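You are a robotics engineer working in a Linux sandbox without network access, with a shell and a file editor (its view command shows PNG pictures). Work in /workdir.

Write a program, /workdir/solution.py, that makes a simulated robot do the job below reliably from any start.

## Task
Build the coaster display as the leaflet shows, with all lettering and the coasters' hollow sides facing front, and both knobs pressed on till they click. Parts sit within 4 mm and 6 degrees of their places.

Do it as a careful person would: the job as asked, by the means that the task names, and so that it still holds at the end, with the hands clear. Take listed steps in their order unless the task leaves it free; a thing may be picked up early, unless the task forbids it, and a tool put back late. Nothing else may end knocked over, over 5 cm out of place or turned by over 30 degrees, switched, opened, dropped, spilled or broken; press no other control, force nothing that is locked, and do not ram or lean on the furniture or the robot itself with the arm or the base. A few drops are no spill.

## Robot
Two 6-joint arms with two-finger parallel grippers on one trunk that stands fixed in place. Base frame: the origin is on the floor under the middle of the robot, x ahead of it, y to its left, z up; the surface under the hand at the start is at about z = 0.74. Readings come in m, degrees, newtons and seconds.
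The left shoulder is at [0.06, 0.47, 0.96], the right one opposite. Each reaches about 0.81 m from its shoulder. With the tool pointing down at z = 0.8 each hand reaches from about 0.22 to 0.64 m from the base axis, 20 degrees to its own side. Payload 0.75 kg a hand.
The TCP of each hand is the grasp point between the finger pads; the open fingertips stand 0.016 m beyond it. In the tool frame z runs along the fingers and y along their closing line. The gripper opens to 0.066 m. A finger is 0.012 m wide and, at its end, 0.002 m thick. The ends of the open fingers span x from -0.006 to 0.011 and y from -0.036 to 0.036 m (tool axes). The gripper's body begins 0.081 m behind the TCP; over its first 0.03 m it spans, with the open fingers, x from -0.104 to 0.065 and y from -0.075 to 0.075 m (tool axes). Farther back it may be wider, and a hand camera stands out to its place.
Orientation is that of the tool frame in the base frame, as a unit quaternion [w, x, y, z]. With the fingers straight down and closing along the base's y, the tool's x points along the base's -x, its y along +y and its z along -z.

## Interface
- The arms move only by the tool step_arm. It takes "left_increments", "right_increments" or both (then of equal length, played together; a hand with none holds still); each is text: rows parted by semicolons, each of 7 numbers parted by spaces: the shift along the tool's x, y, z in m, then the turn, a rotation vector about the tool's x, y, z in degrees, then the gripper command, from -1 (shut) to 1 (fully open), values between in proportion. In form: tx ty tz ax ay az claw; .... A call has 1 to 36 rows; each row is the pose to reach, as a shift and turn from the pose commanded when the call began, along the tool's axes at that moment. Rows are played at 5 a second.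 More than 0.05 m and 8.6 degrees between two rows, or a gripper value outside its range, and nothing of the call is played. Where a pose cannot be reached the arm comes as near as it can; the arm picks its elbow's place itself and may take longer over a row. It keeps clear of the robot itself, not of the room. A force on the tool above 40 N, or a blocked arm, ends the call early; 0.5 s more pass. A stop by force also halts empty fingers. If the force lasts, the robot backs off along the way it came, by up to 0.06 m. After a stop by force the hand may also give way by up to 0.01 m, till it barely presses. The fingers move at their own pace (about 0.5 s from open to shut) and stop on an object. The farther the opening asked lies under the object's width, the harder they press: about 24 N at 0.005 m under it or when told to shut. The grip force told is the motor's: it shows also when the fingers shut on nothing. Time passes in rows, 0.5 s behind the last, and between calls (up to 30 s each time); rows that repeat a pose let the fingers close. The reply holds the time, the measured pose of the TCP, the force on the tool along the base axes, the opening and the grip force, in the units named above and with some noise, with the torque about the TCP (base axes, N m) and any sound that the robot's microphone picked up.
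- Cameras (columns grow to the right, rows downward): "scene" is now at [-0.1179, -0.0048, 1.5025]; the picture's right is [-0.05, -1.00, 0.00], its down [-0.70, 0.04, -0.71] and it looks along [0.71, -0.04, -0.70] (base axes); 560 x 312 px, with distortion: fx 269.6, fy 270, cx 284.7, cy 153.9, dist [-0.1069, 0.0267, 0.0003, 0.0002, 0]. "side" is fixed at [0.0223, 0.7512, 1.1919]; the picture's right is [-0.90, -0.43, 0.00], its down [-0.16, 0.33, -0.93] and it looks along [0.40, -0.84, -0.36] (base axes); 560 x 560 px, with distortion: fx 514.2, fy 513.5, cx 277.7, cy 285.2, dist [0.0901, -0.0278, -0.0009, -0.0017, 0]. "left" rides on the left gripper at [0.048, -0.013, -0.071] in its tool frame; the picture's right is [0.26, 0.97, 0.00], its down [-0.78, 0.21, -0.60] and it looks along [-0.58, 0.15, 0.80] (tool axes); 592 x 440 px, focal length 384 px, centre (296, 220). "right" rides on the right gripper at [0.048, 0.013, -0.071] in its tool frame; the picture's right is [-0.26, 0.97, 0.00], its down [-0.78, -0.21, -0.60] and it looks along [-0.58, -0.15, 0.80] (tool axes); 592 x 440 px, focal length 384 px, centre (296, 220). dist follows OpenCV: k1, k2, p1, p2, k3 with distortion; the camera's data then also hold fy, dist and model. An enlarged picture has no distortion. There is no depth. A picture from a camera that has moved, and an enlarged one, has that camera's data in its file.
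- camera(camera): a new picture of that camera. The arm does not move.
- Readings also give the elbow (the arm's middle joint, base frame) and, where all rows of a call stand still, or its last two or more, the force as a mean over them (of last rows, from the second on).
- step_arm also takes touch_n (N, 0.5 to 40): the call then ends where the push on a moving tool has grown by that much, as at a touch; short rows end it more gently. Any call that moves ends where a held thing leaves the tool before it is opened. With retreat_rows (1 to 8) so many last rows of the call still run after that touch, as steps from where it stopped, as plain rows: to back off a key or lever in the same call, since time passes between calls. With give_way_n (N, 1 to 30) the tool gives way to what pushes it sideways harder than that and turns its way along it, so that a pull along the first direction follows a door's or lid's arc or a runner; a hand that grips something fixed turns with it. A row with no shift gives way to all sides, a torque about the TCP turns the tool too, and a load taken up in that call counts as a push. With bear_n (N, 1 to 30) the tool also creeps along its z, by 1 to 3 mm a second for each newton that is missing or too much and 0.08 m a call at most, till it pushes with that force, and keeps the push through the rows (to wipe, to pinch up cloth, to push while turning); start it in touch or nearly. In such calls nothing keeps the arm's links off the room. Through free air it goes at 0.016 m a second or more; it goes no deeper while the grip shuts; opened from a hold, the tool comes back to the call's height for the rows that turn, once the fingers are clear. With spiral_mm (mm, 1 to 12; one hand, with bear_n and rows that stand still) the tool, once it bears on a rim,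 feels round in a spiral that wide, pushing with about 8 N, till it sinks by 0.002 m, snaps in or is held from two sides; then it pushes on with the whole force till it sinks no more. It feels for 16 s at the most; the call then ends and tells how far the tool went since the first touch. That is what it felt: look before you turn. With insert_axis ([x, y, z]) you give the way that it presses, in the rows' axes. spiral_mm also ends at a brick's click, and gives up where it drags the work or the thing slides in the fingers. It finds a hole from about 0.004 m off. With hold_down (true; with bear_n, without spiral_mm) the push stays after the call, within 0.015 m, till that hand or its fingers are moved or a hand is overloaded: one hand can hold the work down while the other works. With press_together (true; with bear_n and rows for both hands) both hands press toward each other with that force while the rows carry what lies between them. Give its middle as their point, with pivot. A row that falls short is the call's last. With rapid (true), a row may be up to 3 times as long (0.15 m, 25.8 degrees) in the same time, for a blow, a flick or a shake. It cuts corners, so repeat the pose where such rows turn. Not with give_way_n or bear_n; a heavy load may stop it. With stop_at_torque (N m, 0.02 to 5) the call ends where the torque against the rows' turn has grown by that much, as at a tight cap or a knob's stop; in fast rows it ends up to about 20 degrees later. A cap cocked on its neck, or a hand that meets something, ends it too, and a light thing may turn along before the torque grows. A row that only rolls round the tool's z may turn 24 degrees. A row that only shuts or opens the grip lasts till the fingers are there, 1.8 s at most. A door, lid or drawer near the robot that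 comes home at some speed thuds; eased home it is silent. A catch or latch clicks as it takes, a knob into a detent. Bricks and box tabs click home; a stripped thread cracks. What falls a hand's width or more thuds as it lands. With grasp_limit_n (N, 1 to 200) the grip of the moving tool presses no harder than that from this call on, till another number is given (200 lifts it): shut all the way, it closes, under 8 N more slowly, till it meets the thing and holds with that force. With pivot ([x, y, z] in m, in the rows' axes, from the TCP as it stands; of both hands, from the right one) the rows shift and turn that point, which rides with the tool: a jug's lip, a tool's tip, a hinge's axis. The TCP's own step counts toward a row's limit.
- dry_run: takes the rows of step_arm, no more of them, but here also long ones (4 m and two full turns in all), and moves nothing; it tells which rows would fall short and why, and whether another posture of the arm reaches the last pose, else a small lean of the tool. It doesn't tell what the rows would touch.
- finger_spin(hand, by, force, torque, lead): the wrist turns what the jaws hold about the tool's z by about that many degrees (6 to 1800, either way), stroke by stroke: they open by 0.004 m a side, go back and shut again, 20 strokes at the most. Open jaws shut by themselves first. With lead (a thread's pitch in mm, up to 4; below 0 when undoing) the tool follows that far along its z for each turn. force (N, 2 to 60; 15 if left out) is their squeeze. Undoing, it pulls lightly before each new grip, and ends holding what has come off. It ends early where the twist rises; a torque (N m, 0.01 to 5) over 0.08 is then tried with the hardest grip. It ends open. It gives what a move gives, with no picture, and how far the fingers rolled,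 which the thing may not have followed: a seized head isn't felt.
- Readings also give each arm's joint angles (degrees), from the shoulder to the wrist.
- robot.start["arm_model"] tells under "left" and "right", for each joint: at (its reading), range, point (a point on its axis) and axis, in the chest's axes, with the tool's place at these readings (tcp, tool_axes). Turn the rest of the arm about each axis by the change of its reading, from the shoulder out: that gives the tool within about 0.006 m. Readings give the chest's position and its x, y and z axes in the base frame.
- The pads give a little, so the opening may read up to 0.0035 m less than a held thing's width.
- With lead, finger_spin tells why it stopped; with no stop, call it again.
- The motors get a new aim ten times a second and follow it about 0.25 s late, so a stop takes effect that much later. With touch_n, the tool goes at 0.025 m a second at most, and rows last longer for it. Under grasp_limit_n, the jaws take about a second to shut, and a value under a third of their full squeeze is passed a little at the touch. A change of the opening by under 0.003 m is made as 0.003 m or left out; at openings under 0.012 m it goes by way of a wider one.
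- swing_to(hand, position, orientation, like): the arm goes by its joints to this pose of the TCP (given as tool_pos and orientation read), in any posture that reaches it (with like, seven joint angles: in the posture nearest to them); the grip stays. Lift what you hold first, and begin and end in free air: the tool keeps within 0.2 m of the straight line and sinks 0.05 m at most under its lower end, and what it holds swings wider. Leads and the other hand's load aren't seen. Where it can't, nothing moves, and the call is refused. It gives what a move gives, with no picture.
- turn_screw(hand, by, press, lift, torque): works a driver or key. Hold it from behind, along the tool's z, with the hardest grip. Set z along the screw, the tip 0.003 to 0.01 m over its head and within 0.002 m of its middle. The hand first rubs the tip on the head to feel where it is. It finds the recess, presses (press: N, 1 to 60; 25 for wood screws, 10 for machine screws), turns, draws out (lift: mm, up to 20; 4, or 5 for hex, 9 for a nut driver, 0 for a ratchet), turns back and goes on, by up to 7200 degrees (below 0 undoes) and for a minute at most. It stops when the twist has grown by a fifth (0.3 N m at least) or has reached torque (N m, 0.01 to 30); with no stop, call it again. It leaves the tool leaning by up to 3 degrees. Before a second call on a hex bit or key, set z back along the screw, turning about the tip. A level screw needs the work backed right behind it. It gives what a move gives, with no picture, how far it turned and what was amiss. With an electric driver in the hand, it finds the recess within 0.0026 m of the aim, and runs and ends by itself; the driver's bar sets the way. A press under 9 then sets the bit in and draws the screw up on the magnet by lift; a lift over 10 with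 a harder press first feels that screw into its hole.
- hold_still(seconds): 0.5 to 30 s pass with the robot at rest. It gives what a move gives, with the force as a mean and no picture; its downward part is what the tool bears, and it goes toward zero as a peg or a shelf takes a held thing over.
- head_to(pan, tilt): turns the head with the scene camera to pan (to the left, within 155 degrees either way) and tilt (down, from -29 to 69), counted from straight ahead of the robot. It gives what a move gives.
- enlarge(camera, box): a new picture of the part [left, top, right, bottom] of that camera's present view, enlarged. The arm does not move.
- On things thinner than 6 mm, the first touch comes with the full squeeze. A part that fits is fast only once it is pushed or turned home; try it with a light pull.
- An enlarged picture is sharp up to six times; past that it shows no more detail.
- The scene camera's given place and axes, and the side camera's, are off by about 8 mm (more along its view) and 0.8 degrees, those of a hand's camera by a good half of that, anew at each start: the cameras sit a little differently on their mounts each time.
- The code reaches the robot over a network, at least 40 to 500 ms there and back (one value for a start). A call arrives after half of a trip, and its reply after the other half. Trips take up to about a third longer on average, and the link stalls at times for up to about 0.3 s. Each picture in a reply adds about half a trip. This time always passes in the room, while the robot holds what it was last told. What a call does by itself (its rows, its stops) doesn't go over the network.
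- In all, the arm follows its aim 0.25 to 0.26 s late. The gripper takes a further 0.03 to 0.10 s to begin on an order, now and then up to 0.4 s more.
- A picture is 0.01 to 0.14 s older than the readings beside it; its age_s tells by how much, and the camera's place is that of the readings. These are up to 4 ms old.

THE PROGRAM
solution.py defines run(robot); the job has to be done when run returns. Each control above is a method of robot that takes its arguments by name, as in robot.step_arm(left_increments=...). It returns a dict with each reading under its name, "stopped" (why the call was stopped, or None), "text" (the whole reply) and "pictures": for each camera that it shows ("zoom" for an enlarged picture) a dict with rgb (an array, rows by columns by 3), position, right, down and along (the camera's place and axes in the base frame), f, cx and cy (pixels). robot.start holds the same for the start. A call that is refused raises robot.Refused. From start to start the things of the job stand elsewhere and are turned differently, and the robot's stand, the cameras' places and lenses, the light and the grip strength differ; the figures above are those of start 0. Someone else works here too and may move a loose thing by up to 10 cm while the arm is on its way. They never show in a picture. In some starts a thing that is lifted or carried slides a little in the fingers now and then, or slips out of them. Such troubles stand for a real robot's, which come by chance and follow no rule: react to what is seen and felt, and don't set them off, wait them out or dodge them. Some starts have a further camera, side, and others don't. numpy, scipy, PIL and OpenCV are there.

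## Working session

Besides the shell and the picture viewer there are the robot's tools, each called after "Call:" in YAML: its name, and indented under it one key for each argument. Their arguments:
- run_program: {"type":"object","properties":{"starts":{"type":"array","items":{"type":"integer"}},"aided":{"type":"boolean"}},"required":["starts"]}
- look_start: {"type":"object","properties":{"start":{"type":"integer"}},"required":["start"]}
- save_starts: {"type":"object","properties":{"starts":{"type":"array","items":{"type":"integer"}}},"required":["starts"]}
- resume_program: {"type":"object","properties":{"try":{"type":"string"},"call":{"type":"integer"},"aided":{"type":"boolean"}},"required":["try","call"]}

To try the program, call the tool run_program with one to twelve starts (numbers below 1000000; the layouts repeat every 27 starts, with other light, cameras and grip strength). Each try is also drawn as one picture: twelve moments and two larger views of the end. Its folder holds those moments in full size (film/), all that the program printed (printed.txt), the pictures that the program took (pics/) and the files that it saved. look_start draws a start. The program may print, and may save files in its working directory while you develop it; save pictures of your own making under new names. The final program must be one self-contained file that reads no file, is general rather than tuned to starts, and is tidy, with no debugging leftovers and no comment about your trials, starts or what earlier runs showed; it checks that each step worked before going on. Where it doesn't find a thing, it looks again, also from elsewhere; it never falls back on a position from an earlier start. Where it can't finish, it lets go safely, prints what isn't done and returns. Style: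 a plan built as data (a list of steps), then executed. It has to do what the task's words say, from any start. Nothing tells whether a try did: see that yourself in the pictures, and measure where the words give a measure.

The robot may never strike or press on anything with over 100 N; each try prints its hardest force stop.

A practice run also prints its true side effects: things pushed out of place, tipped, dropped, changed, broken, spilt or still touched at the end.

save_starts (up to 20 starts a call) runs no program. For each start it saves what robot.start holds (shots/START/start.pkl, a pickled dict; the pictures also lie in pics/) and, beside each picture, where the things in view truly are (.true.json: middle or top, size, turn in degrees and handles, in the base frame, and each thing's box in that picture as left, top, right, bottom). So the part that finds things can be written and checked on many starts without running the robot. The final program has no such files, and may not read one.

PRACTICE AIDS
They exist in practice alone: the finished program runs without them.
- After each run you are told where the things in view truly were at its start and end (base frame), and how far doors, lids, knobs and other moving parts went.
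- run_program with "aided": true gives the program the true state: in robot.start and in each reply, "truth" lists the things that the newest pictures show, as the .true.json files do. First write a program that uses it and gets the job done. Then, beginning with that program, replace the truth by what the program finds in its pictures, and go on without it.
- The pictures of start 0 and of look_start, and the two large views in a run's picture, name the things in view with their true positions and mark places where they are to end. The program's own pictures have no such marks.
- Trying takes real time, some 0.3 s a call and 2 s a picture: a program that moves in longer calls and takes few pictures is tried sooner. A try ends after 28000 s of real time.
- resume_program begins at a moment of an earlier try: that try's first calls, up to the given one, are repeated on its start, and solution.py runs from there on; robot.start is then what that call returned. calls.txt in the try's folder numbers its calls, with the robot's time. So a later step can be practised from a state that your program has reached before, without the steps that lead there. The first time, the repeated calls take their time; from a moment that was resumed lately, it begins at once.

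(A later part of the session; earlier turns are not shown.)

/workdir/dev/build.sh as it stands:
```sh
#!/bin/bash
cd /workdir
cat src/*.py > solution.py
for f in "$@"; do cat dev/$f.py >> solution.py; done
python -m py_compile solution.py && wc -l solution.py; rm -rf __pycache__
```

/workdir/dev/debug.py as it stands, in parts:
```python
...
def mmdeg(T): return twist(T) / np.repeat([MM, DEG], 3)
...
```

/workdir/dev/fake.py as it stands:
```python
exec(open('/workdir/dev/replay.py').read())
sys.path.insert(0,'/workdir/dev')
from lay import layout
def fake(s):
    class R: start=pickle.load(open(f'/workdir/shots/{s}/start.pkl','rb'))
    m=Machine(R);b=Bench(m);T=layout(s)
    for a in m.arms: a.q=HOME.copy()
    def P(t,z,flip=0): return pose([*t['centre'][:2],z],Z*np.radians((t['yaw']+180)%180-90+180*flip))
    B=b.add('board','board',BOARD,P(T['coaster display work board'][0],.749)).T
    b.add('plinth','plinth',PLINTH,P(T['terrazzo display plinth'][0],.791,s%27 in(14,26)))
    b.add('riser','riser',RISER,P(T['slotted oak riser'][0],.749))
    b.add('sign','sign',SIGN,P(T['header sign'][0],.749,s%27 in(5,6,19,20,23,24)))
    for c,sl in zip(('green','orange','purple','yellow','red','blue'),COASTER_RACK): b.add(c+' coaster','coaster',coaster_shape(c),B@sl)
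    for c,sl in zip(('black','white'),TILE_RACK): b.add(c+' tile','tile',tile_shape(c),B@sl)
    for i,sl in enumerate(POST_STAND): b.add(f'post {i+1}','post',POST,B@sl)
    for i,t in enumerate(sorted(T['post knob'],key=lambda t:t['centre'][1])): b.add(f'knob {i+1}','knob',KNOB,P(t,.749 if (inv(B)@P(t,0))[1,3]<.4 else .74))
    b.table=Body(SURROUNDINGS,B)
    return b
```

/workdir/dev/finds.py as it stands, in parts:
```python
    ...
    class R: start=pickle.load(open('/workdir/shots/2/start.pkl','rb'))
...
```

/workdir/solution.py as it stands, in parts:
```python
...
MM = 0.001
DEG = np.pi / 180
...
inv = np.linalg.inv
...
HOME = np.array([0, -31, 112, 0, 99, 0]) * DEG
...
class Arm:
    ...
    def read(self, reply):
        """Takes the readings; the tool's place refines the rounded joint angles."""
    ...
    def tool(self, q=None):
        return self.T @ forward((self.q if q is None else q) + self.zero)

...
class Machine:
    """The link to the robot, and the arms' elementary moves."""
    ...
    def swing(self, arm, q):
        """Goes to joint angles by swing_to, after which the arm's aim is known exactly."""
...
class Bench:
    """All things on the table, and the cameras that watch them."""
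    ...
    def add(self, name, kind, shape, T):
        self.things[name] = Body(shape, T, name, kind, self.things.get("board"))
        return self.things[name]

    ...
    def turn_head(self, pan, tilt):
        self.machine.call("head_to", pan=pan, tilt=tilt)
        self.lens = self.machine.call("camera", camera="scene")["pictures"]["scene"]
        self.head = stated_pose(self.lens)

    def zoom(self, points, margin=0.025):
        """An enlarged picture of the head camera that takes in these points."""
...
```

```bash
cd /workdir; cat dev/debug.py dev/t3.py dev/t4.py; echo ----; cat dev/feas.py | head -50; python -m pyflakes solution.py 2>&1 | head
```

```text
# ======================= development hooks =======================
import pickle, time, os
np.set_printoptions(precision=2, suppress=True, linewidth=170)
def overlay(view, bodies, scene, sc=2):
    im = (np.clip((view.rgb / view.white)[..., ::-1], 0, 1.25) * 204).astype('u1')
    im = cv2.resize(im, None, fx=sc, fy=sc, interpolation=cv2.INTER_CUBIC)
    for line in outlines([view], bodies, scene, 4):
        off, w = line.edges(3)
        for u, o, k in zip(line.pixels(line.body.T), off, w):
            col = (255, 255, 0) if k > .2 and abs(o) < 1.3 else (255, 0, 255)
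            cv2.circle(im, tuple(np.round(((u + .5) * sc - .5) * 8).astype(int)), 6, col, -1, cv2.LINE_AA, 3)
    return im
def sheet(name, ims, cols=3):
    H = max(i.shape[0] for i in ims); W = max(i.shape[1] for i in ims)
    ims = [cv2.copyMakeBorder(i, 0, H - i.shape[0], 0, W - i.shape[1], 0) for i in ims]
    ims += [ims[0] * 0] * (-len(ims) % cols)
    cv2.imwrite(name, np.vstack([np.hstack(ims[i:i + cols]) for i in range(0, len(ims), cols)]), [cv2.IMWRITE_JPEG_QUALITY, 88] if name.endswith('jpg') else [])
def mmdeg(T): return twist(T) / np.repeat([MM, DEG], 3)
KEYS = {'tile': 'price tile', 'coaster': 'display coaster', 'plinth': 'plinth', 'riser': 'riser', 'sign': 'header', 'board': 'board', 'post': 'sign post', 'knob': 'knob'}
def truth_error(bench, truth, names=None):
    tb = [t for t in truth if 'board' in t['name']]
    if not tb: return 'no board'
    tb = tb[0]; B = pose([*tb['centre'][:2], .749], Z * np.radians(tb['yaw'] + 90)); out = []
    for n, b in bench.things.items():
        if names and n not in names: continue
        key = key_of(b)
        mine = carry(inv(bench['board'].T), b.middle[None])[0]
        c = [carry(inv(B), np.array([t['centre']]))[0] for t in truth if key in t['name']]
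        if c and n != 'board':
            e = min((mine - x for x in c), key=norm) / MM
            out.append('%s(%.0f %.0f %.0f)' % (n.replace(' ', '')[:6], *e))
    return ' '.join(out)
class Recorder:
    def __init__(s, robot): s.r = robot; s.start = robot.start; s.Refused = robot.Refused; s.log = []; s.truth = robot.start.get('truth'); s.t = 0; s.file = open('rec.pkl', 'wb'); pickle.dump(robot.start, s.file)
    def __getattr__(s, name):
        def f(**k):
            r = getattr(s.r, name)(**k); s.log.append(name); pickle.dump((name, k, r), s.file)
            s.t = r.get('t', s.t)
            if r.get('truth'): s.truth = r['truth']
            return r
        return f
    def save(s): s.file.close()
LOOKS = []; STATES = []
def trace():
    old_fit, old_look = fit, Bench.look
    last = {}
    def f(views, *a, **k):
        last['v'] = views; return old_fit(views, *a, **k)
    globals()['fit'] = f
    def look(self, arm, part, *a, **k):
        self.scene(); before = part.T.copy(); A = arm.T.copy(); tool = arm.tool()
        R = self.machine.robot
        STATES.append((pickle.dumps(state_of(self)), R.i if hasattr(type(R), 'is_replay') else len(R.log), arm.side, part.name, a, k))
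        r = old_look(self, arm, part, *a, **k)
        n = len(LOOKS)
        print('   look', n, part.name, '%.2f' % r, 'part', mmdeg(inv(before) @ part.T), 'arm', (arm.tool() - tool)[:3, 3] / MM)
        ims = [overlay(v, self.things.values(), self.scene(), 1) for v in last['v']]
        ims = [cv2.resize(i, None, fx=330 / i.shape[0], fy=330 / i.shape[0], interpolation=cv2.INTER_AREA) for i in ims]
        im = np.hstack(ims); cv2.putText(im, '%d %s %.2f' % (n, part.name, r), (4, 16), 0, .55, (0, 255, 0), 2)
        LOOKS.append(cv2.imencode('.jpg', im, [cv2.IMWRITE_JPEG_QUALITY, 92])[1])
        return r
    Bench.look = look
def dump(b):
    pickle.dump(LOOKS, open('looks.pkl', 'wb')); pickle.dump(STATES, open('states.pkl', 'wb'))
    pickle.dump(state_of(b), open('state.pkl', 'wb'))
def state_of(b):
    return dict(table=b.table.T if b.table else np.eye(4), head=b.head, white=b.white, things=[(x.name, x.kind, x.T, x.base and x.base.name) for x in b.things.values()],
                arms=[{**{k: v for k, v in vars(a).items() if k != 'kind'}, 'held': a.held and a.held.name} for a in b.arms])
def restore(b, st):
    b.head, b.white, b.table = st['head'], st['white'], Body(SURROUNDINGS, st['table'])
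    for n, k, T, base in st['things']:
        b.add(n, k, coaster_shape(n.split()[0]) if k == 'coaster' else tile_shape(n.split()[0]) if k == 'tile' else globals()[k.upper()], T)
    for n, k, T, base in st['things']: b[n].base = b.things.get(base)
    for a, d in zip(b.arms, st['arms']): vars(a).update(d); a.held = a.held and b[a.held]; a.kind = a.held and KINDS[a.held.kind]
def key_of(b): return (b.name.split()[0] + ' ' if b.kind in ('tile', 'coaster') else '') + KEYS[b.kind]
def run(robot):
    import traceback
    R = Recorder(robot); trace(); b = Bench(Machine(R))
    out = open('log.txt', 'w'); real = print
    def log(*a):
        if str(a[0]).startswith('Trouble'): a = (*a, len(R.log))
        real(*a, file=out); out.flush()
        if not str(a[0]).startswith(' '): LINES.append(' '.join(map(str, a)))
    globals()['print'] = log; LINES = []; t0 = time.process_time()
    try: u = execute(b); print('UNDONE %s %s' % (u[0][0].__name__, u[0][1:]) if u else 'BUILT')
    except Exception as e: print(' ', traceback.format_exc()); print('CRASH', repr(e))
    print(' cpu', time.process_time() - t0)
    R.save(); real(*[l[:90] for l in LINES[:-1][:400] if l.startswith(('Trouble', 'back'))], LINES[-1], sep=' | '); dump(b)
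# own test drops: lets a part fall once, to exercise the recovery
def inject(robot):
    rng = np.random.default_rng(int(abs(robot.start['left_tool_pos'][1]) * 1e4) + 1); old_put, old_find = put, Bench.find
    todo = {n: 1 for n in DROPS(rng)}
    def my_put(bench, arm, place):
        part = arm.held
        if part.name not in todo or (part.kind in ('post', 'knob') and place.base.kind not in ('plinth', 'post')): return old_put(bench, arm, place)
        mode = todo.pop(part.name)
        goal = arm.solve(Lowering(bench, arm, place, 0 * X).above(place.sink + HOVER + 12 * MM))
        way = paced([[arm.q, *Space(bench, arm).route(goal)]], 0.024)[0]
        k = int(min(len(way) - 1, rng.integers(0, 8))); rows = way[:k + 3] - sag(way[:k + 3])
        rows = np.vstack([np.linspace(arm.aim, rows[0], 3)[1:], rows, rows[-1]])
        text = arm.rows(rows).split('; ')
        text = [t if i < k + 2 else t.rsplit(' ', 1)[0] + ' %.3f' % (2 * (arm.kind.width + 12) / 66 - 1) for i, t in enumerate(text)]
        bench.machine.call('step_arm', **{arm.side + '_increments': '; '.join(text)})
        bench.machine.grip([arm], 0)
        raise Failed('TEST drop of %s %d/%d' % (part.name, k, len(way)))
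    def my_find(self, part, views, point):
        N[0] += 1; key = key_of(part); truth = self.machine.robot.truth or []
        a = self.arms[int(point[1] < 0)]
        pickle.dump(dict(state=state_of(self), name=part.name, views=[dict(rgb=v.rgb, f=v.focal, cx=v.centre[0] + .5, cy=v.centre[1] + .5, T=v.T, white=v.white) for v in views], point=point,
            places=[p and (p.base.name, p.seat, p.sink) for p in (part.origin, part.target)], truth=truth, qs=[inverse(inv(a.T) @ v.T @ inv(a.mount)) - a.zero for v in views]), open('find%02d.pkl' % N[0], 'wb'))
        r = old_find(self, part, views, point)
        print('   truth', N[0], truth_error(self, truth, [part.name]), [(t['centre'], t['yaw'], t['tilt']) for t in truth if key in t['name']])
        sheet('find%02d.jpg' % N[0], [overlay(v, [part], self.scene(), 1) for v in views], 3)
        return r
    N = [0]; globals()['put'] = my_put; Bench.find = my_find
DROPS = lambda rng: ['post %d' % rng.integers(1, 3), 'black tile', 'white tile', ('sign', 'sign', 'riser')[rng.integers(3)]]
TRIES = 3
def execute(bench):
    left = []
    for number, (action, *names) in enumerate(PLAN):
        if action is mount and bench[names[0]].kind != "knob": names = farthest_first(bench, names)
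        for done in range(max(1, len(names))):
            if not attempt(bench, action, *names[done:done + 1]):
                left.append((action, *names[done:done + 1])); print('Trouble: GAVE UP', names[done:done + 1])
                if len(left) > 2 or action is not mount or 'post' in names[0]: return left
    return left
_run = run
def run(robot):
    inject(robot)
    _run(robot)
----
exec(open('/workdir/dev/fake.py').read())
from multiprocessing import Pool
real=print
def one(s):
    global move,slide_plinth,print,locate
    out=[]; print=lambda *a:None
    b=fake(s); locate=lambda *a:None
    def move(bench,part,way):
        if not np.isfinite(way.cost): out.append('!!'+part.name); return
        if way.cost>2 or way.place.base.kind in('board','') or part.kind=='knob': out.append('%s %s %.1f'%(part.name.replace(' ','')[:5],way.arm.side[0],way.cost))
        part.T,part.base=way.place.T,way.place.base
    def slide_plinth(bench,goal,lifted=False):
        for arm in bench.arms:
            try:
                h,hold=best_handle(bench,arm,goal,HANDLES); out.append('%s%d'%('pin' if h is HANDLES[0] else 'WALL',round(np.degrees(np.arccos(-hold[2,2])))))
            except Failed: out.append('!!plinth')
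        bench['plinth'].T=goal
    for action,*names in PLAN[3:-1]:
        if action is mount and b[names[0]].kind != "knob":
            source = np.mean([b[name].T[1, 3] for name in names])
            names.sort(key=lambda name: -abs(place_of(b, name).T[1, 3] - source))
        for a in [[n] for n in names] or [[]]: action(b,*a)
    return '%d: '%s+', '.join(out)
with Pool(8) as p:
    for l in p.imap(one,[int(a) for a in sys.argv[1:]] or range(27)): real(l)
python3.13: No module named pyflakes
```

```bash
cd /workdir; (time python dev/feas.py > /tmp/feas_c.txt) 2>&1 | tail -5; diff /tmp/feas_b.txt /tmp/feas_c.txt && echo same
```

```text
real	7m2.812s
user	13m46.026s
sys	0m2.991s
same
```

```bash
cd /workdir; cat > dev/unused.py <<'E'
import ast,re,builtins,collections
src=open('/workdir/solution.py').read(); tree=ast.parse(src)
defs=set(); uses=collections.Counter()
for n in ast.walk(tree):
    if isinstance(n,(ast.FunctionDef,ast.ClassDef)): defs.add(n.name)
    if isinstance(n,ast.Name):
        (defs.add(n.id) if isinstance(n.ctx,ast.Store) else uses.update([n.id]))
    if isinstance(n,ast.Attribute):
        (defs.add(n.attr) if isinstance(n.ctx,ast.Store) else uses.update([n.attr]))
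    if isinstance(n,ast.alias): defs.add(n.asname or n.name)
    if isinstance(n,ast.arg): defs.add(n.arg)
    if isinstance(n,ast.ExceptHandler) and n.name: defs.add(n.name)
print('unused',sorted(d for d in defs if not uses[d]))
import symtable
top=symtable.symtable(src,'s','exec'); G={s.get_name() for s in top.get_symbols() if s.is_assigned() or s.is_imported() or s.is_namespace()}
def walk(t):
    for s in t.get_symbols():
        if s.is_global() and s.is_referenced() and s.get_name() not in G and not hasattr(builtins,s.get_name()): print('undefined',t.get_name(),s.get_name())
        if t.get_type()=='function' and s.is_local() and not s.is_referenced() and s.get_name() not in('_','self') and not any(s.get_name() in [x.get_name() for x in c.get_symbols()] for c in t.get_children()): print('unref local',t.get_name(),s.get_name())
    for c in t.get_children(): walk(c)
walk(top)
E
python dev/unused.py
cat >> dev/debug.py <<'E'
def hooks(R):
    G = globals()
    def wrap(name, text):
        old = G[name]
        def f(*a, **k):
            print(' >', name, text(*a, **k), 't=%.0f' % R.t, 'call', len(R.log)); return old(*a, **k)
        G[name] = f
    wrap('take', lambda b, p, w: '%s %s %.1f' % (p.name, w.arm and w.arm.side, w.cost))
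    wrap('put', lambda b, a, p: '%s on %s' % (a.held.name, p.base.name))
    wrap('let_go', lambda b, a, p: '%s off %s' % (a.held.name, (a.tool() @ a.in_hand - p.T)[:3, 3] / MM))
    wrap('slide_plinth', lambda b, g, lifted=False: '%s %s' % ((g - b['plinth'].T)[:3, 3] / MM, lifted))
    wrap('hunt', lambda b, p: p.name)
    wrap('calibrate', lambda b: '')
    old_send = Machine.send
    def send(self, rows):
        try: old_send(self, rows)
        finally:
            behind = max(abs(a.aim - a.q).max() for a in rows) / DEG
            if behind > 8: print('   behind %.1f' % behind)
    Machine.send = send
    old_follow = Bench.follow
    def follow(self, body, views=None):
        T = body.T; r = old_follow(self, body, views)
        if r: print('   follow', body.name, mmdeg(inv(T) @ body.T))
        return r
    Bench.follow = follow
E
sed -i 's/R = Recorder(robot); trace(); b/R = Recorder(robot); trace(); hooks(R); b/' dev/t3.py; (time python dev/finds.py 031_start134_03 030_start111_03) 2>&1 | tail -8
```

```text
unused ['_', '__getitem__', '__init__', '__len__', 'run']
unref local block inward
unref local lathe options
unref local genexpr .0
unref local grasps tilts
unref local genexpr .0
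unref local genexpr .0
unref local genexpr .0
unref local genexpr .0
unref local fit world
unref local calibrate floor
unref local genexpr .0
unref local along places
unref local play rest
unref local play first
unref local genexpr .0
unref local push T
unref local genexpr .0
unref local overview board
unref local genexpr .0
unref local genexpr .0
unref local genexpr .0
unref local genexpr .0
unref local name_racked_parts kind
unref local name_racked_parts shape_of
unref local marks_seen paint
unref local genexpr .0
unref local genexpr .0
unref local genexpr .0
unref local escapes tool
unref local visit_costs around
unref local onward_costs bench
unref local onward_costs part
unref local onward_costs place
unref local onward_costs ignore
unref local best_stopover bench
unref local best_stopover part
unref local genexpr .0
unref local best_pick part
unref local genexpr .0
unref local genexpr .0
unref local haul T
unref local haul forces
unref local slide_plinth choice
unref local slide_plinth upward
030_start111_03.pkl
  => 0.97 [ 0.44 -0.02  0.83] tilt 40 {(0.569, 0.344, 0.852, -89.0, 0), (0.449, -0.031, 0.831, 164.0, 40)} 11 s
031_start134_03.pkl
  => 0.75 [0.39 0.25 0.79] tilt 0 {(0.409, 0.252, 0.786, -120.0, 0)} 9 s

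real	0m20.801s
user	0m30.620s
sys	0m1.440s
```

```bash
cd /workdir; dev/build.sh debug t3
```

```text
2395 solution.py
```

Call:
run_program:
  starts: [176,188,163,168,171,174,181,185]
  aided: true

```text
start 176: the program ran to its end; ended at 1497 s after 934 calls; force stops 0; side effects: none; picture: runs/033_start176/film.png
truly, at the start (base frame, m): terrazzo display plinth middle [0.541, -0.011, 0.777], turned 83.0 degrees; slotted oak riser middle [0.421, -0.041, 0.771], turned -91.0 degrees; purple display coaster middle [0.43, -0.361, 0.8], turned -91.0 degrees; blue display coaster middle [0.592, -0.347, 0.8], turned -91.0 degrees; green display coaster middle [0.322, -0.359, 0.8], turned -91.0 degrees; yellow display coaster middle [0.484, -0.345, 0.8], turned -91.0 degrees; orange display coaster middle [0.376, -0.344, 0.8], turned -91.0 degrees; red display coaster middle [0.538, -0.362, 0.8], turned -91.0 degrees; sign post middle [0.58, 0.297, 0.852], turned -91.0 degrees; sign post middle [0.579, 0.227, 0.852], turned -91.0 degrees; header sign middle [0.365, -0.04, 0.769], turned -95.0 degrees; black price tile middle [0.4, 0.265, 0.774], turned -91.0 degrees; white price tile middle [0.34, 0.265, 0.774], turned -91.0 degrees; post knob middle [0.475, 0.313, 0.762], turned 6.0 degrees; post knob middle [0.489, 0.229, 0.762], turned -91.0 degrees; coaster display work board middle [0.461, -0.041, 0.753], turned -91.0 degrees
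truly, at the end (base frame, m): terrazzo display plinth middle [0.375, -0.003, 0.777], turned 89.0 degrees; slotted oak riser middle [0.338, -0.002, 0.813], turned -91.0 degrees; purple display coaster middle [0.337, -0.111, 0.868], turned 89.0 degrees; blue display coaster middle [0.338, -0.003, 0.868], turned 89.0 degrees; green display coaster middle [0.339, 0.106, 0.868], turned 89.0 degrees; yellow display coaster middle [0.386, -0.112, 0.823], turned 89.0 degrees; orange display coaster middle [0.386, -0.001, 0.823], turned 89.0 degrees; red display coaster middle [0.388, 0.105, 0.823], turned 90.0 degrees; sign post middle [0.339, 0.177, 0.871], turned -91.0 degrees; sign post middle [0.336, -0.183, 0.871], turned 156.0 degrees; header sign middle [0.338, -0.003, 0.943], turned 89.0 degrees; black price tile middle [0.422, -0.057, 0.8], turned 89.0 degrees; white price tile middle [0.423, 0.049, 0.8], turned 89.0 degrees; post knob middle [0.34, 0.177, 0.977], turned -38.0 degrees; post knob middle [0.336, -0.183, 0.977], turned 120.0 degrees
Trouble: a move ended early: stopped in row 3 (left hand): the held thing left the tool; t | Trouble: the knob 1 is not where it was. 777 | BUILT

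start 188: the program ran to its end; ended at 1438 s after 941 calls; force stops 0; side effects: none; picture: runs/033_start188/film.png
truly, at the start (base frame, m): terrazzo display plinth middle [0.574, -0.045, 0.777], turned 88.0 degrees; slotted oak riser middle [0.462, -0.131, 0.771], turned 93.0 degrees; purple display coaster middle [0.488, -0.376, 0.8], turned -89.0 degrees; blue display coaster middle [0.65, -0.356, 0.8], turned -89.0 degrees; green display coaster middle [0.38, -0.378, 0.8], turned -89.0 degrees; yellow display coaster middle [0.542, -0.358, 0.8], turned -89.0 degrees; orange display coaster middle [0.434, -0.361, 0.8], turned -89.0 degrees; red display coaster middle [0.596, -0.373, 0.8], turned -89.0 degrees; sign post middle [0.613, 0.288, 0.852], turned -89.0 degrees; sign post middle [0.615, 0.218, 0.852], turned -89.0 degrees; header sign middle [0.387, -0.058, 0.769], turned -89.0 degrees; black price tile middle [0.434, 0.248, 0.774], turned -89.0 degrees; white price tile middle [0.374, 0.247, 0.774], turned -89.0 degrees; post knob middle [0.531, 0.333, 0.762], turned 139.0 degrees; post knob middle [0.533, 0.226, 0.762], turned -35.0 degrees; coaster display work board middle [0.507, -0.055, 0.753], turned -89.0 degrees
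truly, at the end (base frame, m): terrazzo display plinth middle [0.411, -0.025, 0.777], turned 93.0 degrees; slotted oak riser middle [0.375, -0.027, 0.813], turned 93.0 degrees; purple display coaster middle [0.381, -0.135, 0.868], turned 93.0 degrees; blue display coaster middle [0.375, -0.025, 0.868], turned 93.0 degrees; green display coaster middle [0.369, 0.082, 0.868], turned 93.0 degrees; yellow display coaster middle [0.429, -0.132, 0.823], turned 93.0 degrees; orange display coaster middle [0.423, -0.021, 0.823], turned 93.0 degrees; red display coaster middle [0.417, 0.085, 0.823], turned 94.0 degrees; sign post middle [0.364, 0.153, 0.871], turned -120.0 degrees; sign post middle [0.385, -0.206, 0.871], turned -167.0 degrees; header sign middle [0.374, -0.026, 0.943], turned 93.0 degrees; black price tile middle [0.462, -0.074, 0.8], turned 93.0 degrees; white price tile middle [0.456, 0.031, 0.8], turned 93.0 degrees; post knob middle [0.364, 0.153, 0.977], turned -55.0 degrees; post knob middle [0.385, -0.206, 0.977], turned 171.0 degrees
BUILT

start 163: the program ran to its end; ended at 1543 s after 918 calls; force stops 0; side effects: none; picture: runs/033_start163/film.png
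truly, at the start (base frame, m): terrazzo display plinth middle [0.557, -0.004, 0.777], turned -90.0 degrees; slotted oak riser middle [0.432, -0.005, 0.771], turned -90.0 degrees; purple display coaster middle [0.446, -0.325, 0.8], turned -90.0 degrees; blue display coaster middle [0.608, -0.308, 0.8], turned -90.0 degrees; green display coaster middle [0.338, -0.325, 0.8], turned -90.0 degrees; yellow display coaster middle [0.5, -0.309, 0.8], turned -90.0 degrees; orange display coaster middle [0.392, -0.309, 0.8], turned -90.0 degrees; red display coaster middle [0.554, -0.324, 0.8], turned -90.0 degrees; sign post middle [0.585, 0.336, 0.852], turned -90.0 degrees; sign post middle [0.586, 0.266, 0.852], turned -90.0 degrees; header sign middle [0.352, -0.005, 0.769], turned -90.0 degrees; black price tile middle [0.406, 0.3, 0.774], turned -90.0 degrees; white price tile middle [0.346, 0.3, 0.774], turned -90.0 degrees; post knob middle [0.478, 0.375, 0.762], turned -154.0 degrees; post knob middle [0.496, 0.245, 0.762], turned 140.0 degrees; coaster display work board middle [0.472, -0.005, 0.753], turned -90.0 degrees
truly, at the end (base frame, m): terrazzo display plinth middle [0.378, -0.009, 0.777], turned -88.0 degrees; slotted oak riser middle [0.415, -0.007, 0.813], turned -87.0 degrees; purple display coaster middle [0.411, 0.097, 0.868], turned -88.0 degrees; blue display coaster middle [0.416, -0.008, 0.868], turned -88.0 degrees; green display coaster middle [0.42, -0.111, 0.868], turned -88.0 degrees; yellow display coaster middle [0.362, 0.094, 0.823], turned -88.0 degrees; orange display coaster middle [0.366, -0.007, 0.823], turned -88.0 degrees; red display coaster middle [0.37, -0.113, 0.823], turned -88.0 degrees; sign post middle [0.407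, 0.172, 0.871], turned -120.0 degrees; sign post middle [0.423, -0.187, 0.871], turned -148.0 degrees; header sign middle [0.415, -0.007, 0.943], turned -88.0 degrees; black price tile middle [0.328, 0.042, 0.8], turned -88.0 degrees; white price tile middle [0.333, -0.064, 0.8], turned -88.0 degrees; post knob middle [0.407, 0.172, 0.977], turned -106.0 degrees; post knob middle [0.423, -0.187, 0.977], turned -25.0 degrees
BUILT

start 168: the program ran to its end; ended at 1485 s after 900 calls; force stops 0; side effects: none; picture: runs/033_start168/film.png
truly, at the start (base frame, m): terrazzo display plinth middle [0.538, 0.086, 0.777], turned -91.0 degrees; slotted oak riser middle [0.414, 0.088, 0.771], turned -91.0 degrees; purple display coaster middle [0.42, -0.232, 0.8], turned -91.0 degrees; blue display coaster middle [0.582, -0.219, 0.8], turned -91.0 degrees; green display coaster middle [0.312, -0.23, 0.8], turned -91.0 degrees; yellow display coaster middle [0.474, -0.217, 0.8], turned -91.0 degrees; orange display coaster middle [0.366, -0.215, 0.8], turned -91.0 degrees; red display coaster middle [0.528, -0.234, 0.8], turned -91.0 degrees; sign post middle [0.575, 0.425, 0.852], turned -91.0 degrees; sign post middle [0.574, 0.355, 0.852], turned -91.0 degrees; header sign middle [0.347, 0.134, 0.769], turned 92.0 degrees; black price tile middle [0.395, 0.393, 0.774], turned -91.0 degrees; white price tile middle [0.335, 0.395, 0.774], turned -91.0 degrees; post knob middle [0.485, 0.427, 0.762], turned -91.0 degrees; post knob middle [0.498, 0.317, 0.762], turned 67.0 degrees; coaster display work board middle [0.454, 0.087, 0.753], turned -91.0 degrees
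truly, at the end (base frame, m): terrazzo display plinth middle [0.371, 0.058, 0.777], turned -92.0 degrees; slotted oak riser middle [0.408, 0.056, 0.813], turned -92.0 degrees; purple display coaster middle [0.413, 0.161, 0.868], turned -92.0 degrees; blue display coaster middle [0.408, 0.059, 0.868], turned -92.0 degrees; green display coaster middle [0.404, -0.047, 0.868], turned -92.0 degrees; yellow display coaster middle [0.363, 0.162, 0.823], turned -92.0 degrees; orange display coaster middle [0.359, 0.062, 0.823], turned -93.0 degrees; red display coaster middle [0.355, -0.044, 0.823], turned -92.0 degrees; sign post middle [0.415, 0.236, 0.871], turned -122.0 degrees; sign post middle [0.4, -0.123, 0.871], turned -153.0 degrees; header sign middle [0.408, 0.056, 0.943], turned -92.0 degrees; black price tile middle [0.325, 0.113, 0.8], turned -92.0 degrees; white price tile middle [0.321, 0.007, 0.8], turned -92.0 degrees; post knob middle [0.415, 0.236, 0.977], turned 132.0 degrees; post knob middle [0.4, -0.123, 0.977], turned 112.0 degrees
BUILT

start 171: the program ran to its end; ended at 1722 s after 1037 calls; force stops 0; side effects: none; picture: runs/033_start171/film.png
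truly, at the start (base frame, m): terrazzo display plinth middle [0.496, -0.054, 0.777], turned -91.0 degrees; slotted oak riser middle [0.366, -0.035, 0.771], turned 82.0 degrees; purple display coaster middle [0.379, -0.372, 0.8], turned -91.0 degrees; blue display coaster middle [0.541, -0.359, 0.8], turned -91.0 degrees; green display coaster middle [0.271, -0.371, 0.8], turned -91.0 degrees; yellow display coaster middle [0.433, -0.357, 0.8], turned -91.0 degrees; orange display coaster middle [0.325, -0.356, 0.8], turned -91.0 degrees; red display coaster middle [0.487, -0.374, 0.8], turned -91.0 degrees; sign post middle [0.532, 0.285, 0.852], turned -91.0 degrees; sign post middle [0.531, 0.215, 0.852], turned -91.0 degrees; header sign middle [0.291, -0.051, 0.769], turned -91.0 degrees; black price tile middle [0.352, 0.253, 0.774], turned -91.0 degrees; white price tile middle [0.292, 0.254, 0.774], turned -91.0 degrees; post knob middle [0.442, 0.287, 0.762], turned -91.0 degrees; post knob middle [0.441, 0.217, 0.762], turned -91.0 degrees; coaster display work board middle [0.411, -0.053, 0.753], turned -91.0 degrees
truly, at the end (base frame, m): terrazzo display plinth middle [0.369, -0.029, 0.777], turned -82.0 degrees; slotted oak riser middle [0.406, -0.024, 0.813], turned 98.0 degrees; purple display coaster middle [0.392, 0.084, 0.868], turned -83.0 degrees; blue display coaster middle [0.406, -0.027, 0.868], turned -83.0 degrees; green display coaster middle [0.419, -0.127, 0.868], turned -83.0 degrees; yellow display coaster middle [0.343, 0.077, 0.823], turned -83.0 degrees; orange display coaster middle [0.357, -0.028, 0.823], turned -83.0 degrees; red display coaster middle [0.37, -0.134, 0.823], turned -83.0 degrees; sign post middle [0.382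, 0.155, 0.871], turned -126.0 degrees; sign post middle [0.429, -0.202, 0.871], turned 166.0 degrees; header sign middle [0.405, -0.024, 0.943], turned -83.0 degrees; black price tile middle [0.315, 0.017, 0.8], turned -83.0 degrees; white price tile middle [0.328, -0.088, 0.8], turned -83.0 degrees; post knob middle [0.382, 0.155, 0.977], turned -32.0 degrees; post knob middle [0.429, -0.202, 0.977], turned -57.0 degrees
BUILT

start 174: the program ran to its end; ended at 1574 s after 858 calls; force stops 0; side effects: none; picture: runs/033_start174/film.png
truly, at the start (base frame, m): terrazzo display plinth middle [0.499, 0.016, 0.777], turned -90.0 degrees; slotted oak riser middle [0.36, 0.034, 0.771], turned -84.0 degrees; purple display coaster middle [0.387, -0.304, 0.8], turned -90.0 degrees; blue display coaster middle [0.549, -0.288, 0.8], turned -90.0 degrees; green display coaster middle [0.279, -0.304, 0.8], turned -90.0 degrees; yellow display coaster middle [0.441, -0.288, 0.8], turned -90.0 degrees; orange display coaster middle [0.333, -0.288, 0.8], turned -90.0 degrees; red display coaster middle [0.495, -0.304, 0.8], turned -90.0 degrees; sign post middle [0.529, 0.356, 0.852], turned -90.0 degrees; sign post middle [0.529, 0.286, 0.852], turned -90.0 degrees; header sign middle [0.294, 0.016, 0.769], turned -90.0 degrees; black price tile middle [0.349, 0.321, 0.774], turned -90.0 degrees; white price tile middle [0.289, 0.321, 0.774], turned -90.0 degrees; post knob middle [0.456, 0.365, 0.762], turned -63.0 degrees; post knob middle [0.449, 0.248, 0.762], turned 21.0 degrees; coaster display work board middle [0.414, 0.016, 0.753], turned -90.0 degrees
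truly, at the end (base frame, m): terrazzo display plinth middle [0.357, 0.011, 0.777], turned -93.0 degrees; slotted oak riser middle [0.394, 0.01, 0.813], turned -93.0 degrees; purple display coaster middle [0.4, 0.115, 0.868], turned -93.0 degrees; blue display coaster middle [0.394, 0.01, 0.868], turned -93.0 degrees; green display coaster middle [0.389, -0.095, 0.868], turned -93.0 degrees; yellow display coaster middle [0.35, 0.116, 0.823], turned -93.0 degrees; orange display coaster middle [0.345, 0.015, 0.823], turned -93.0 degrees; red display coaster middle [0.341, -0.091, 0.823], turned -93.0 degrees; sign post middle [0.402, 0.189, 0.871], turned -145.0 degrees; sign post middle [0.385, -0.17, 0.871], turned -151.0 degrees; header sign middle [0.394, 0.01, 0.943], turned -93.0 degrees; black price tile middle [0.312, 0.066, 0.8], turned -93.0 degrees; white price tile middle [0.307, -0.04, 0.8], turned -93.0 degrees; post knob middle [0.402, 0.189, 0.977], turned -175.0 degrees; post knob middle [0.385, -0.17, 0.977], turned 34.0 degrees
BUILT

start 181: the program ran to its end; ended at 1493 s after 914 calls; force stops 0; side effects: none; picture: runs/033_start181/film.png
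truly, at the start (base frame, m): terrazzo display plinth middle [0.533, -0.039, 0.777], turned -91.0 degrees; slotted oak riser middle [0.41, -0.106, 0.771], turned -88.0 degrees; purple display coaster middle [0.416, -0.357, 0.8], turned -91.0 degrees; blue display coaster middle [0.578, -0.344, 0.8], turned -91.0 degrees; green display coaster middle [0.308, -0.355, 0.8], turned -91.0 degrees; yellow display coaster middle [0.47, -0.342, 0.8], turned -91.0 degrees; orange display coaster middle [0.362, -0.34, 0.8], turned -91.0 degrees; red display coaster middle [0.524, -0.359, 0.8], turned -91.0 degrees; sign post middle [0.569, 0.3, 0.852], turned -91.0 degrees; sign post middle [0.567, 0.23, 0.852], turned -91.0 degrees; header sign middle [0.324, 0.002, 0.769], turned 100.0 degrees; black price tile middle [0.388, 0.268, 0.774], turned -91.0 degrees; white price tile middle [0.328, 0.269, 0.774], turned -91.0 degrees; post knob middle [0.465, 0.358, 0.762], turned -174.0 degrees; post knob middle [0.479, 0.206, 0.762], turned -60.0 degrees; coaster display work board middle [0.448, -0.038, 0.753], turned -91.0 degrees
truly, at the end (base frame, m): terrazzo display plinth middle [0.376, -0.007, 0.777], turned -89.0 degrees; slotted oak riser middle [0.413, -0.005, 0.813], turned 91.0 degrees; purple display coaster middle [0.41, 0.098, 0.868], turned -89.0 degrees; blue display coaster middle [0.413, -0.008, 0.868], turned -89.0 degrees; green display coaster middle [0.415, -0.109, 0.868], turned -89.0 degrees; yellow display coaster middle [0.362, 0.1, 0.823], turned -89.0 degrees; orange display coaster middle [0.364, -0.005, 0.823], turned -89.0 degrees; red display coaster middle [0.367, -0.11, 0.823], turned -89.0 degrees; sign post middle [0.408, 0.174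, 0.871], turned 142.0 degrees; sign post middle [0.418, -0.186, 0.871], turned -160.0 degrees; header sign middle [0.414, -0.006, 0.943], turned -89.0 degrees; black price tile middle [0.327, 0.045, 0.8], turned -89.0 degrees; white price tile middle [0.33, -0.061, 0.8], turned -89.0 degrees; post knob middle [0.408, 0.174, 0.977], turned 88.0 degrees; post knob middle [0.418, -0.186, 0.977], turned 171.0 degrees
Trouble: the knob 1 is not where it was. 156 | BUILT

start 185: the program ran to its end; ended at 1468 s after 912 calls; force stops 0; side effects: none; picture: runs/033_start185/film.png
truly, at the start (base frame, m): terrazzo display plinth middle [0.491, -0.026, 0.777], turned -90.0 degrees; slotted oak riser middle [0.366, -0.025, 0.771], turned -90.0 degrees; purple display coaster middle [0.377, -0.345, 0.8], turned -90.0 degrees; blue display coaster middle [0.539, -0.33, 0.8], turned -90.0 degrees; green display coaster middle [0.269, -0.344, 0.8], turned -90.0 degrees; yellow display coaster middle [0.431, -0.329, 0.8], turned -90.0 degrees; orange display coaster middle [0.323, -0.328, 0.8], turned -90.0 degrees; red display coaster middle [0.485, -0.346, 0.8], turned -90.0 degrees; sign post middle [0.524, 0.314, 0.852], turned -90.0 degrees; sign post middle [0.524, 0.244, 0.852], turned -90.0 degrees; header sign middle [0.285, -0.011, 0.769], turned 80.0 degrees; black price tile middle [0.344, 0.28, 0.774], turned -90.0 degrees; white price tile middle [0.284, 0.281, 0.774], turned -90.0 degrees; post knob middle [0.427, 0.297, 0.762], turned 93.0 degrees; post knob middle [0.414, 0.237, 0.762], turned 17.0 degrees; coaster display work board middle [0.406, -0.025, 0.753], turned -90.0 degrees
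truly, at the end (base frame, m): terrazzo display plinth middle [0.371, -0.001, 0.777], turned -82.0 degrees; slotted oak riser middle [0.408, 0.005, 0.813], turned -82.0 degrees; purple display coaster middle [0.394, 0.109, 0.868], turned -82.0 degrees; blue display coaster middle [0.408, 0.006, 0.868], turned -82.0 degrees; green display coaster middle [0.422, -0.099, 0.868], turned -82.0 degrees; yellow display coaster middle [0.344, 0.105, 0.823], turned -82.0 degrees; orange display coaster middle [0.359, 0.0, 0.823], turned -82.0 degrees; red display coaster middle [0.374, -0.105, 0.823], turned -82.0 degrees; sign post middle [0.382, 0.183, 0.871], turned 179.0 degrees; sign post middle [0.433, -0.174, 0.871], turned -140.0 degrees; header sign middle [0.408, 0.005, 0.943], turned -82.0 degrees; black price tile middle [0.316, 0.045, 0.8], turned -82.0 degrees; white price tile middle [0.331, -0.06, 0.8], turned -82.0 degrees; post knob middle [0.382, 0.183, 0.977], turned 17.0 degrees; post knob middle [0.433, -0.174, 0.977], turned 171.0 degrees
BUILT
```

View /workdir/runs/033_start176/film.png

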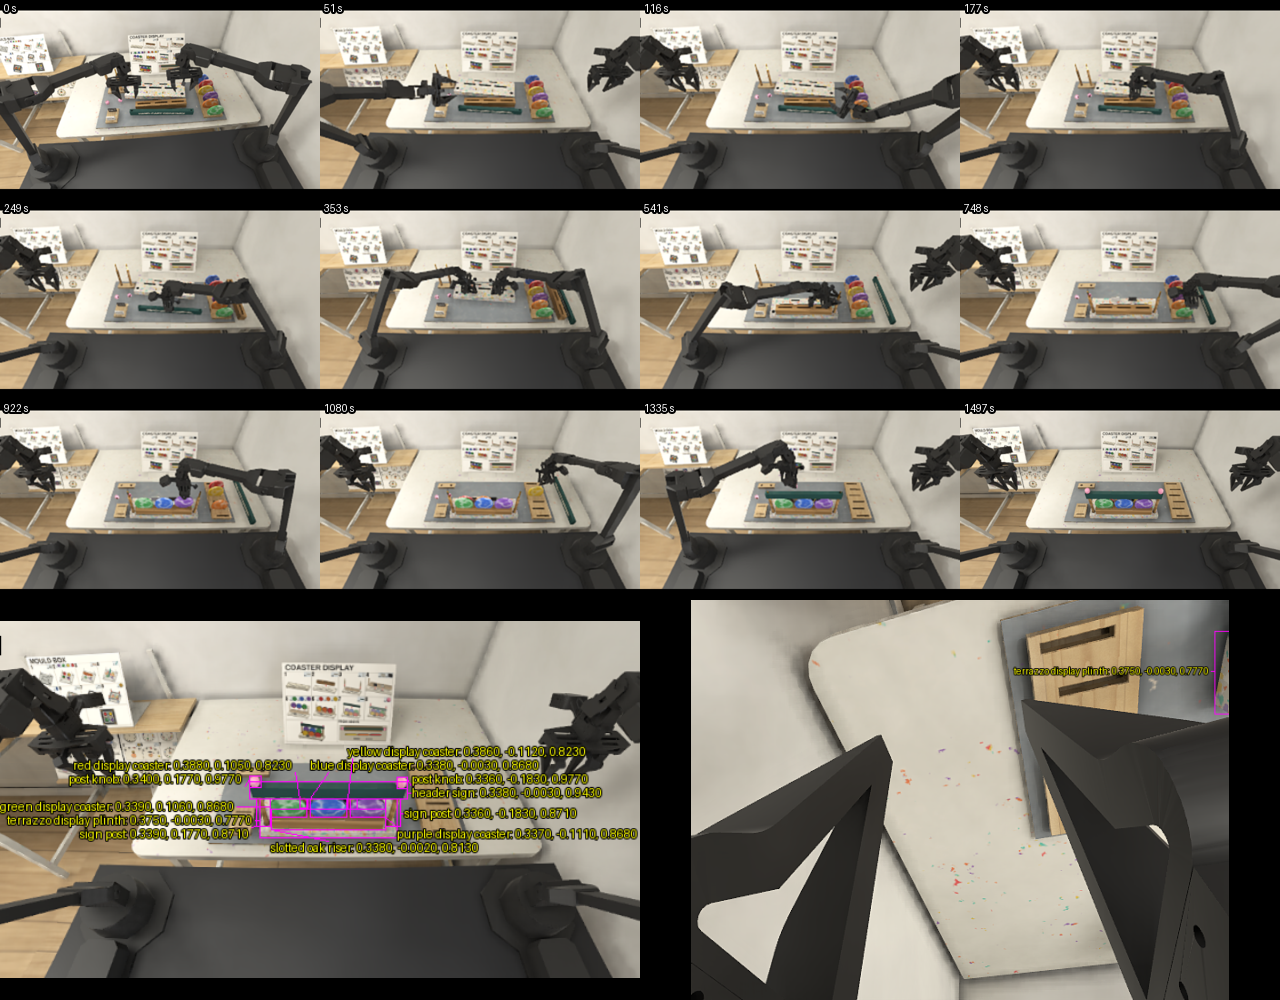

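```bash
cd /workdir; ls runs/033_start176 | head -20; grep -h behind runs/033_*/log.txt | sort | uniq -c | sort -k3 -n | tail -5; grep -B12 -A14 "Trouble: a move" runs/033_start176/log.txt | cut -c1-170; for d in runs/033_*; do echo $d $(grep -c '> put' $d/log.txt) $(grep follow $d/log.txt | cut -c1-70 | tr -s ' '| head -4); done; ls pics start0 start0/pics
```

```text
calls.txt
film
film.png
log.txt
looks.pkl
pics
printed.txt
rec.pkl
solution.py
state.pkl
states.pkl
 > take sign right 1.1 t=228 call 114
   look 6 sign 0.99 part [ 0.21  0.03  0.    0.   -0.   -0.02] arm [ 0.66  0.43 -0.13]
   look 7 sign 1.00 part [ 0.39  0.39  0.    0.32 -0.64 -0.51] arm [0.17 0.   0.62]
 > put sign on  t=258 call 132
   look 8 sign 0.92 part [ 0.57  0.88  0.75  0.58 -0.69  0.22] arm [ 0.26 -0.09  0.71]
   look 9 sign 0.92 part [-0.97 -0.02 -0.19 -0.24  0.4  -0.06] arm [ 0.18  0.77 -0.  ]
   look 10 sign 0.89 part [-0.16  0.02  0.26 -0.39 -0.32  0.03] arm [0.27 0.31 0.1 ]
 > let_go sign off [ 1.16 -0.27 -0.38] t=281 call 148
   look 11 sign 1.00 part [-0.7   0.92 -0.   -0.   -0.   -0.04] arm [ 0.4   0.35 -0.36]
 > slide_plinth [-169.35    5.96    0.05] False t=287 call 155
   look 12 plinth 0.90 part [-0.75 -0.03  0.06 -0.    0.    0.02] arm [-0.21  0.22 -1.22]
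   look 13 plinth 0.94 part [ 0.02  0.01  0.02 -0.    0.   -0.04] arm [ 1.05  0.55 -0.25]
Trouble: a move ended early: stopped in row 3 (left hand): the held thing left the tool; the commanded pose is now the measured one. 206
   follow plinth [10.2  -2.89 -0.04  0.01  0.01  2.43]
 > take riser right 0.0 t=393 call 229
   look 14 riser 1.00 part [-0.03  0.15 -0.    0.   -0.    0.01] arm [ 0.62 -0.24  0.4 ]
   look 15 riser 0.97 part [ 0.79 -0.4   0.37 -0.97 -0.21 -0.06] arm [ 0.25  0.26 -0.06]
 > put riser on plinth t=428 call 247
   look 16 riser 0.92 part [ 0.66  0.83  0.41  0.12 -0.61 -0.18] arm [0.22 1.11 0.37]
   look 17 riser 0.98 part [ 0.59  0.25 -0.5   0.05  0.17  0.02] arm [ 0.7   0.68 -0.16]
   look 18 riser 0.95 part [ 0.22  0.58  0.31 -0.08  0.54 -0.04] arm [0.56 0.57 0.21]
 > let_go riser off [0.34 0.42 0.62] t=459 call 268
   look 19 riser 0.96 part [ 0.46  0.38  0.05 -0.    0.   -0.16] arm [ 0.91 -0.58 -1.52]
 > take post 1 left 0.6 t=465 call 273
   look 20 post 1 0.86 part [-0.04 -0.08  0.02  0.13 -0.14 -0.  ] arm [-0.88 -0.19  0.11]
   look 21 post 1 0.93 part [ 1.16 -0.78  0.51 -0.27 -0.86  0.05] arm [-0.34  0.24 -0.04]
 > put post 1 on plinth t=498 call 290
runs/033_start163 17
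runs/033_start168 17
runs/033_start171 18 follow sign [ 0.39 -0.49 -0. 0. -0. -0.02]
runs/033_start174 16
runs/033_start176 17 follow plinth [10.2 -2.89 -0.04 0.01 0.01 2.43] follow knob 1 [-54.6 23.52 -0. -0. 0. -0. ]
runs/033_start181 17 follow knob 1 [46.68 60.77 -0. 0. -0. 0. ] follow knob 1 [ 5.94 8.51 -0. -0. -0. 0. ]
runs/033_start185 17
runs/033_start188 18
pics:

start0:
pics

start0/pics:
000_left.json
000_left.png
000_right.json
000_right.png
000_scene.json
000_scene.png
000_side.json
000_side.png
```

Call:
look_start:
  start: 176

```text
t: 0.0
left_tool_pos: [0.3323, 0.1193, 0.9784]
left_orientation: [-0.007, 0.002, 1.0, 0.009]
left_wrist_force: [-0.2, 0.1, 0.3]
left_moment: [-0.02, -0.01, 0.0]
left_opening: 0.0659
left_grasp_force: 0.1
left_joint angles: [52.1, 18.7, 0.0, 80.4, 0.0, 82.3, 51.9]
left_elbow: [0.1541, 0.3501, 1.2249]
right_tool_pos: [0.3253, -0.1371, 1.0108]
right_orientation: [-0.007, -0.002, 1.0, -0.009]
right_wrist_force: [0.9, 0.2, -1.0]
right_moment: [-0.01, 0.01, 0.0]
right_opening: 0.0659
right_grasp_force: 0.0
right_joint angles: [51.4, 14.2, 0.0, 80.8, 0.1, 86.3, 51.2]
right_elbow: [0.1419, -0.3671, 1.2359]
chest position: [-0.0, -0.0001, 0.9601]
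chest axes: [[1.0, 0.0, 0.0], [0.0, 1.0, 0.0], [0.0, 0.0, 1.0]]
head pan, tilt: [-5.0, 51.2]
pictures: runs/034_start176/pics/000_scene.png, runs/034_start176/pics/000_right.png, runs/034_start176/pics/000_left.png, runs/034_start176/pics/000_side.png
```

```bash
cd /workdir; ls runs | head -30; ls runs/001*/pics runs/000*/pics 2>/dev/null | head -40; du -sh runs; df -h . | tail -1
```

```text
020_start0
020_start1
020_start3
021_start14
021_start21
021_start26
021_start4
021_start7
021_start8
023_start41
023_start48
024_start59
024_start68
025_start64
025_start70
025_start76
025_start78
026_start60
026_start63
026_start65
026_start66
026_start72
026_start73
026_start74
026_start80
027_start56
027_start61
027_start67
027_start69
027_start71
20G	runs
/dev/vda        252G   23G   59G  28% /
```

View /workdir/runs/034_start176/pics/000_scene.png

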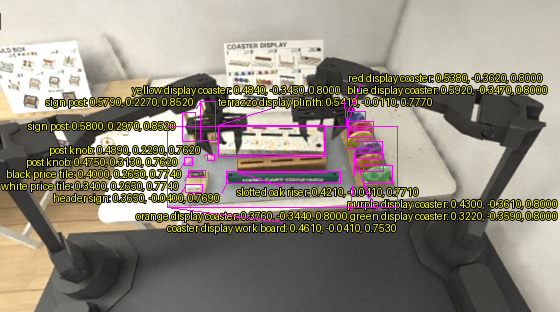

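```bash
cd /workdir; cat > /tmp/leaf.py <<'E'
def run(robot):
    robot.head_to(pan=-5, tilt=35)
    p = robot.camera(camera="scene")["pictures"]["scene"]
    import numpy as np
    def px(P):
        d=np.array(P)-p["position"]; z=d@np.array(p["along"]); return p["cx"]+p["f"]*(d@np.array(p["right"]))/z, p["cy"]+p["f"]*(d@np.array(p["down"]))/z
    for c in ([0.79,0.04,0.92],[0.79,-0.12,0.92],[0.75,0.04,0.81],[0.75,-0.12,0.81]):
        u,v=px(c); robot.enlarge(camera="scene", box=[int(u-47),int(v-26),int(u+47),int(v+26)])
E
cp solution.py /tmp/keep_solution.py; cp /tmp/leaf.py solution.py
```

```text
(no output)
```

```bash
cd /workdir; cat src/*.py > solution.py; cat >> solution.py <<'E'
def run(robot):
    b = Bench(Machine(robot))
    for arm in b.arms: b.machine.swing(arm, HOME)
    b.turn_head(-3, 40)
    ims = []
    for c in ([0.79,0.04,0.95],[0.79,-0.12,0.95],[0.76,0.04,0.86],[0.76,-0.12,0.86],[0.73,0.04,0.78],[0.73,-0.12,0.78]):
        ims.append(b.zoom(np.array([c]), 0.01).rgb[..., ::-1])
    cv2.imwrite('leaf.png', np.vstack([np.hstack(ims[i:i+2]) for i in (0,2,4)]))
E
```

```text
(no output)
```

Call:
run_program:
  starts: [176]
  aided: true

```text
start 176: the program ran to its end; ended at 7 s after 10 calls; force stops 0; side effects: none; picture: runs/035_start176/film.png
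truly, at the start (base frame, m): terrazzo display plinth middle [0.541, -0.011, 0.777], turned 83.0 degrees; slotted oak riser middle [0.421, -0.041, 0.771], turned -91.0 degrees; purple display coaster middle [0.43, -0.361, 0.8], turned -91.0 degrees; blue display coaster middle [0.592, -0.347, 0.8], turned -91.0 degrees; green display coaster middle [0.322, -0.359, 0.8], turned -91.0 degrees; yellow display coaster middle [0.484, -0.345, 0.8], turned -91.0 degrees; orange display coaster middle [0.376, -0.344, 0.8], turned -91.0 degrees; red display coaster middle [0.538, -0.362, 0.8], turned -91.0 degrees; sign post middle [0.58, 0.297, 0.852], turned -91.0 degrees; sign post middle [0.579, 0.227, 0.852], turned -91.0 degrees; header sign middle [0.365, -0.04, 0.769], turned -95.0 degrees; black price tile middle [0.4, 0.265, 0.774], turned -91.0 degrees; white price tile middle [0.34, 0.265, 0.774], turned -91.0 degrees; post knob middle [0.475, 0.313, 0.762], turned 6.0 degrees; post knob middle [0.489, 0.229, 0.762], turned -91.0 degrees; coaster display work board middle [0.461, -0.041, 0.753], turned -91.0 degrees
truly, at the end (base frame, m): terrazzo display plinth middle [0.541, -0.011, 0.777], turned 83.0 degrees; slotted oak riser middle [0.421, -0.041, 0.771], turned -91.0 degrees; purple display coaster middle [0.43, -0.361, 0.8], turned -91.0 degrees; blue display coaster middle [0.592, -0.347, 0.8], turned -91.0 degrees; green display coaster middle [0.322, -0.359, 0.8], turned -91.0 degrees; yellow display coaster middle [0.484, -0.345, 0.8], turned -91.0 degrees; orange display coaster middle [0.376, -0.344, 0.8], turned -91.0 degrees; red display coaster middle [0.538, -0.362, 0.8], turned -91.0 degrees; sign post middle [0.58, 0.297, 0.852],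 turned -91.0 degrees; sign post middle [0.579, 0.227, 0.852], turned -91.0 degrees; header sign middle [0.365, -0.04, 0.769], turned -95.0 degrees; black price tile middle [0.4, 0.265, 0.774], turned -91.0 degrees; white price tile middle [0.34, 0.265, 0.774], turned -91.0 degrees; post knob middle [0.475, 0.313, 0.762], turned 6.0 degrees; post knob middle [0.489, 0.229, 0.762], turned -91.0 degrees
```

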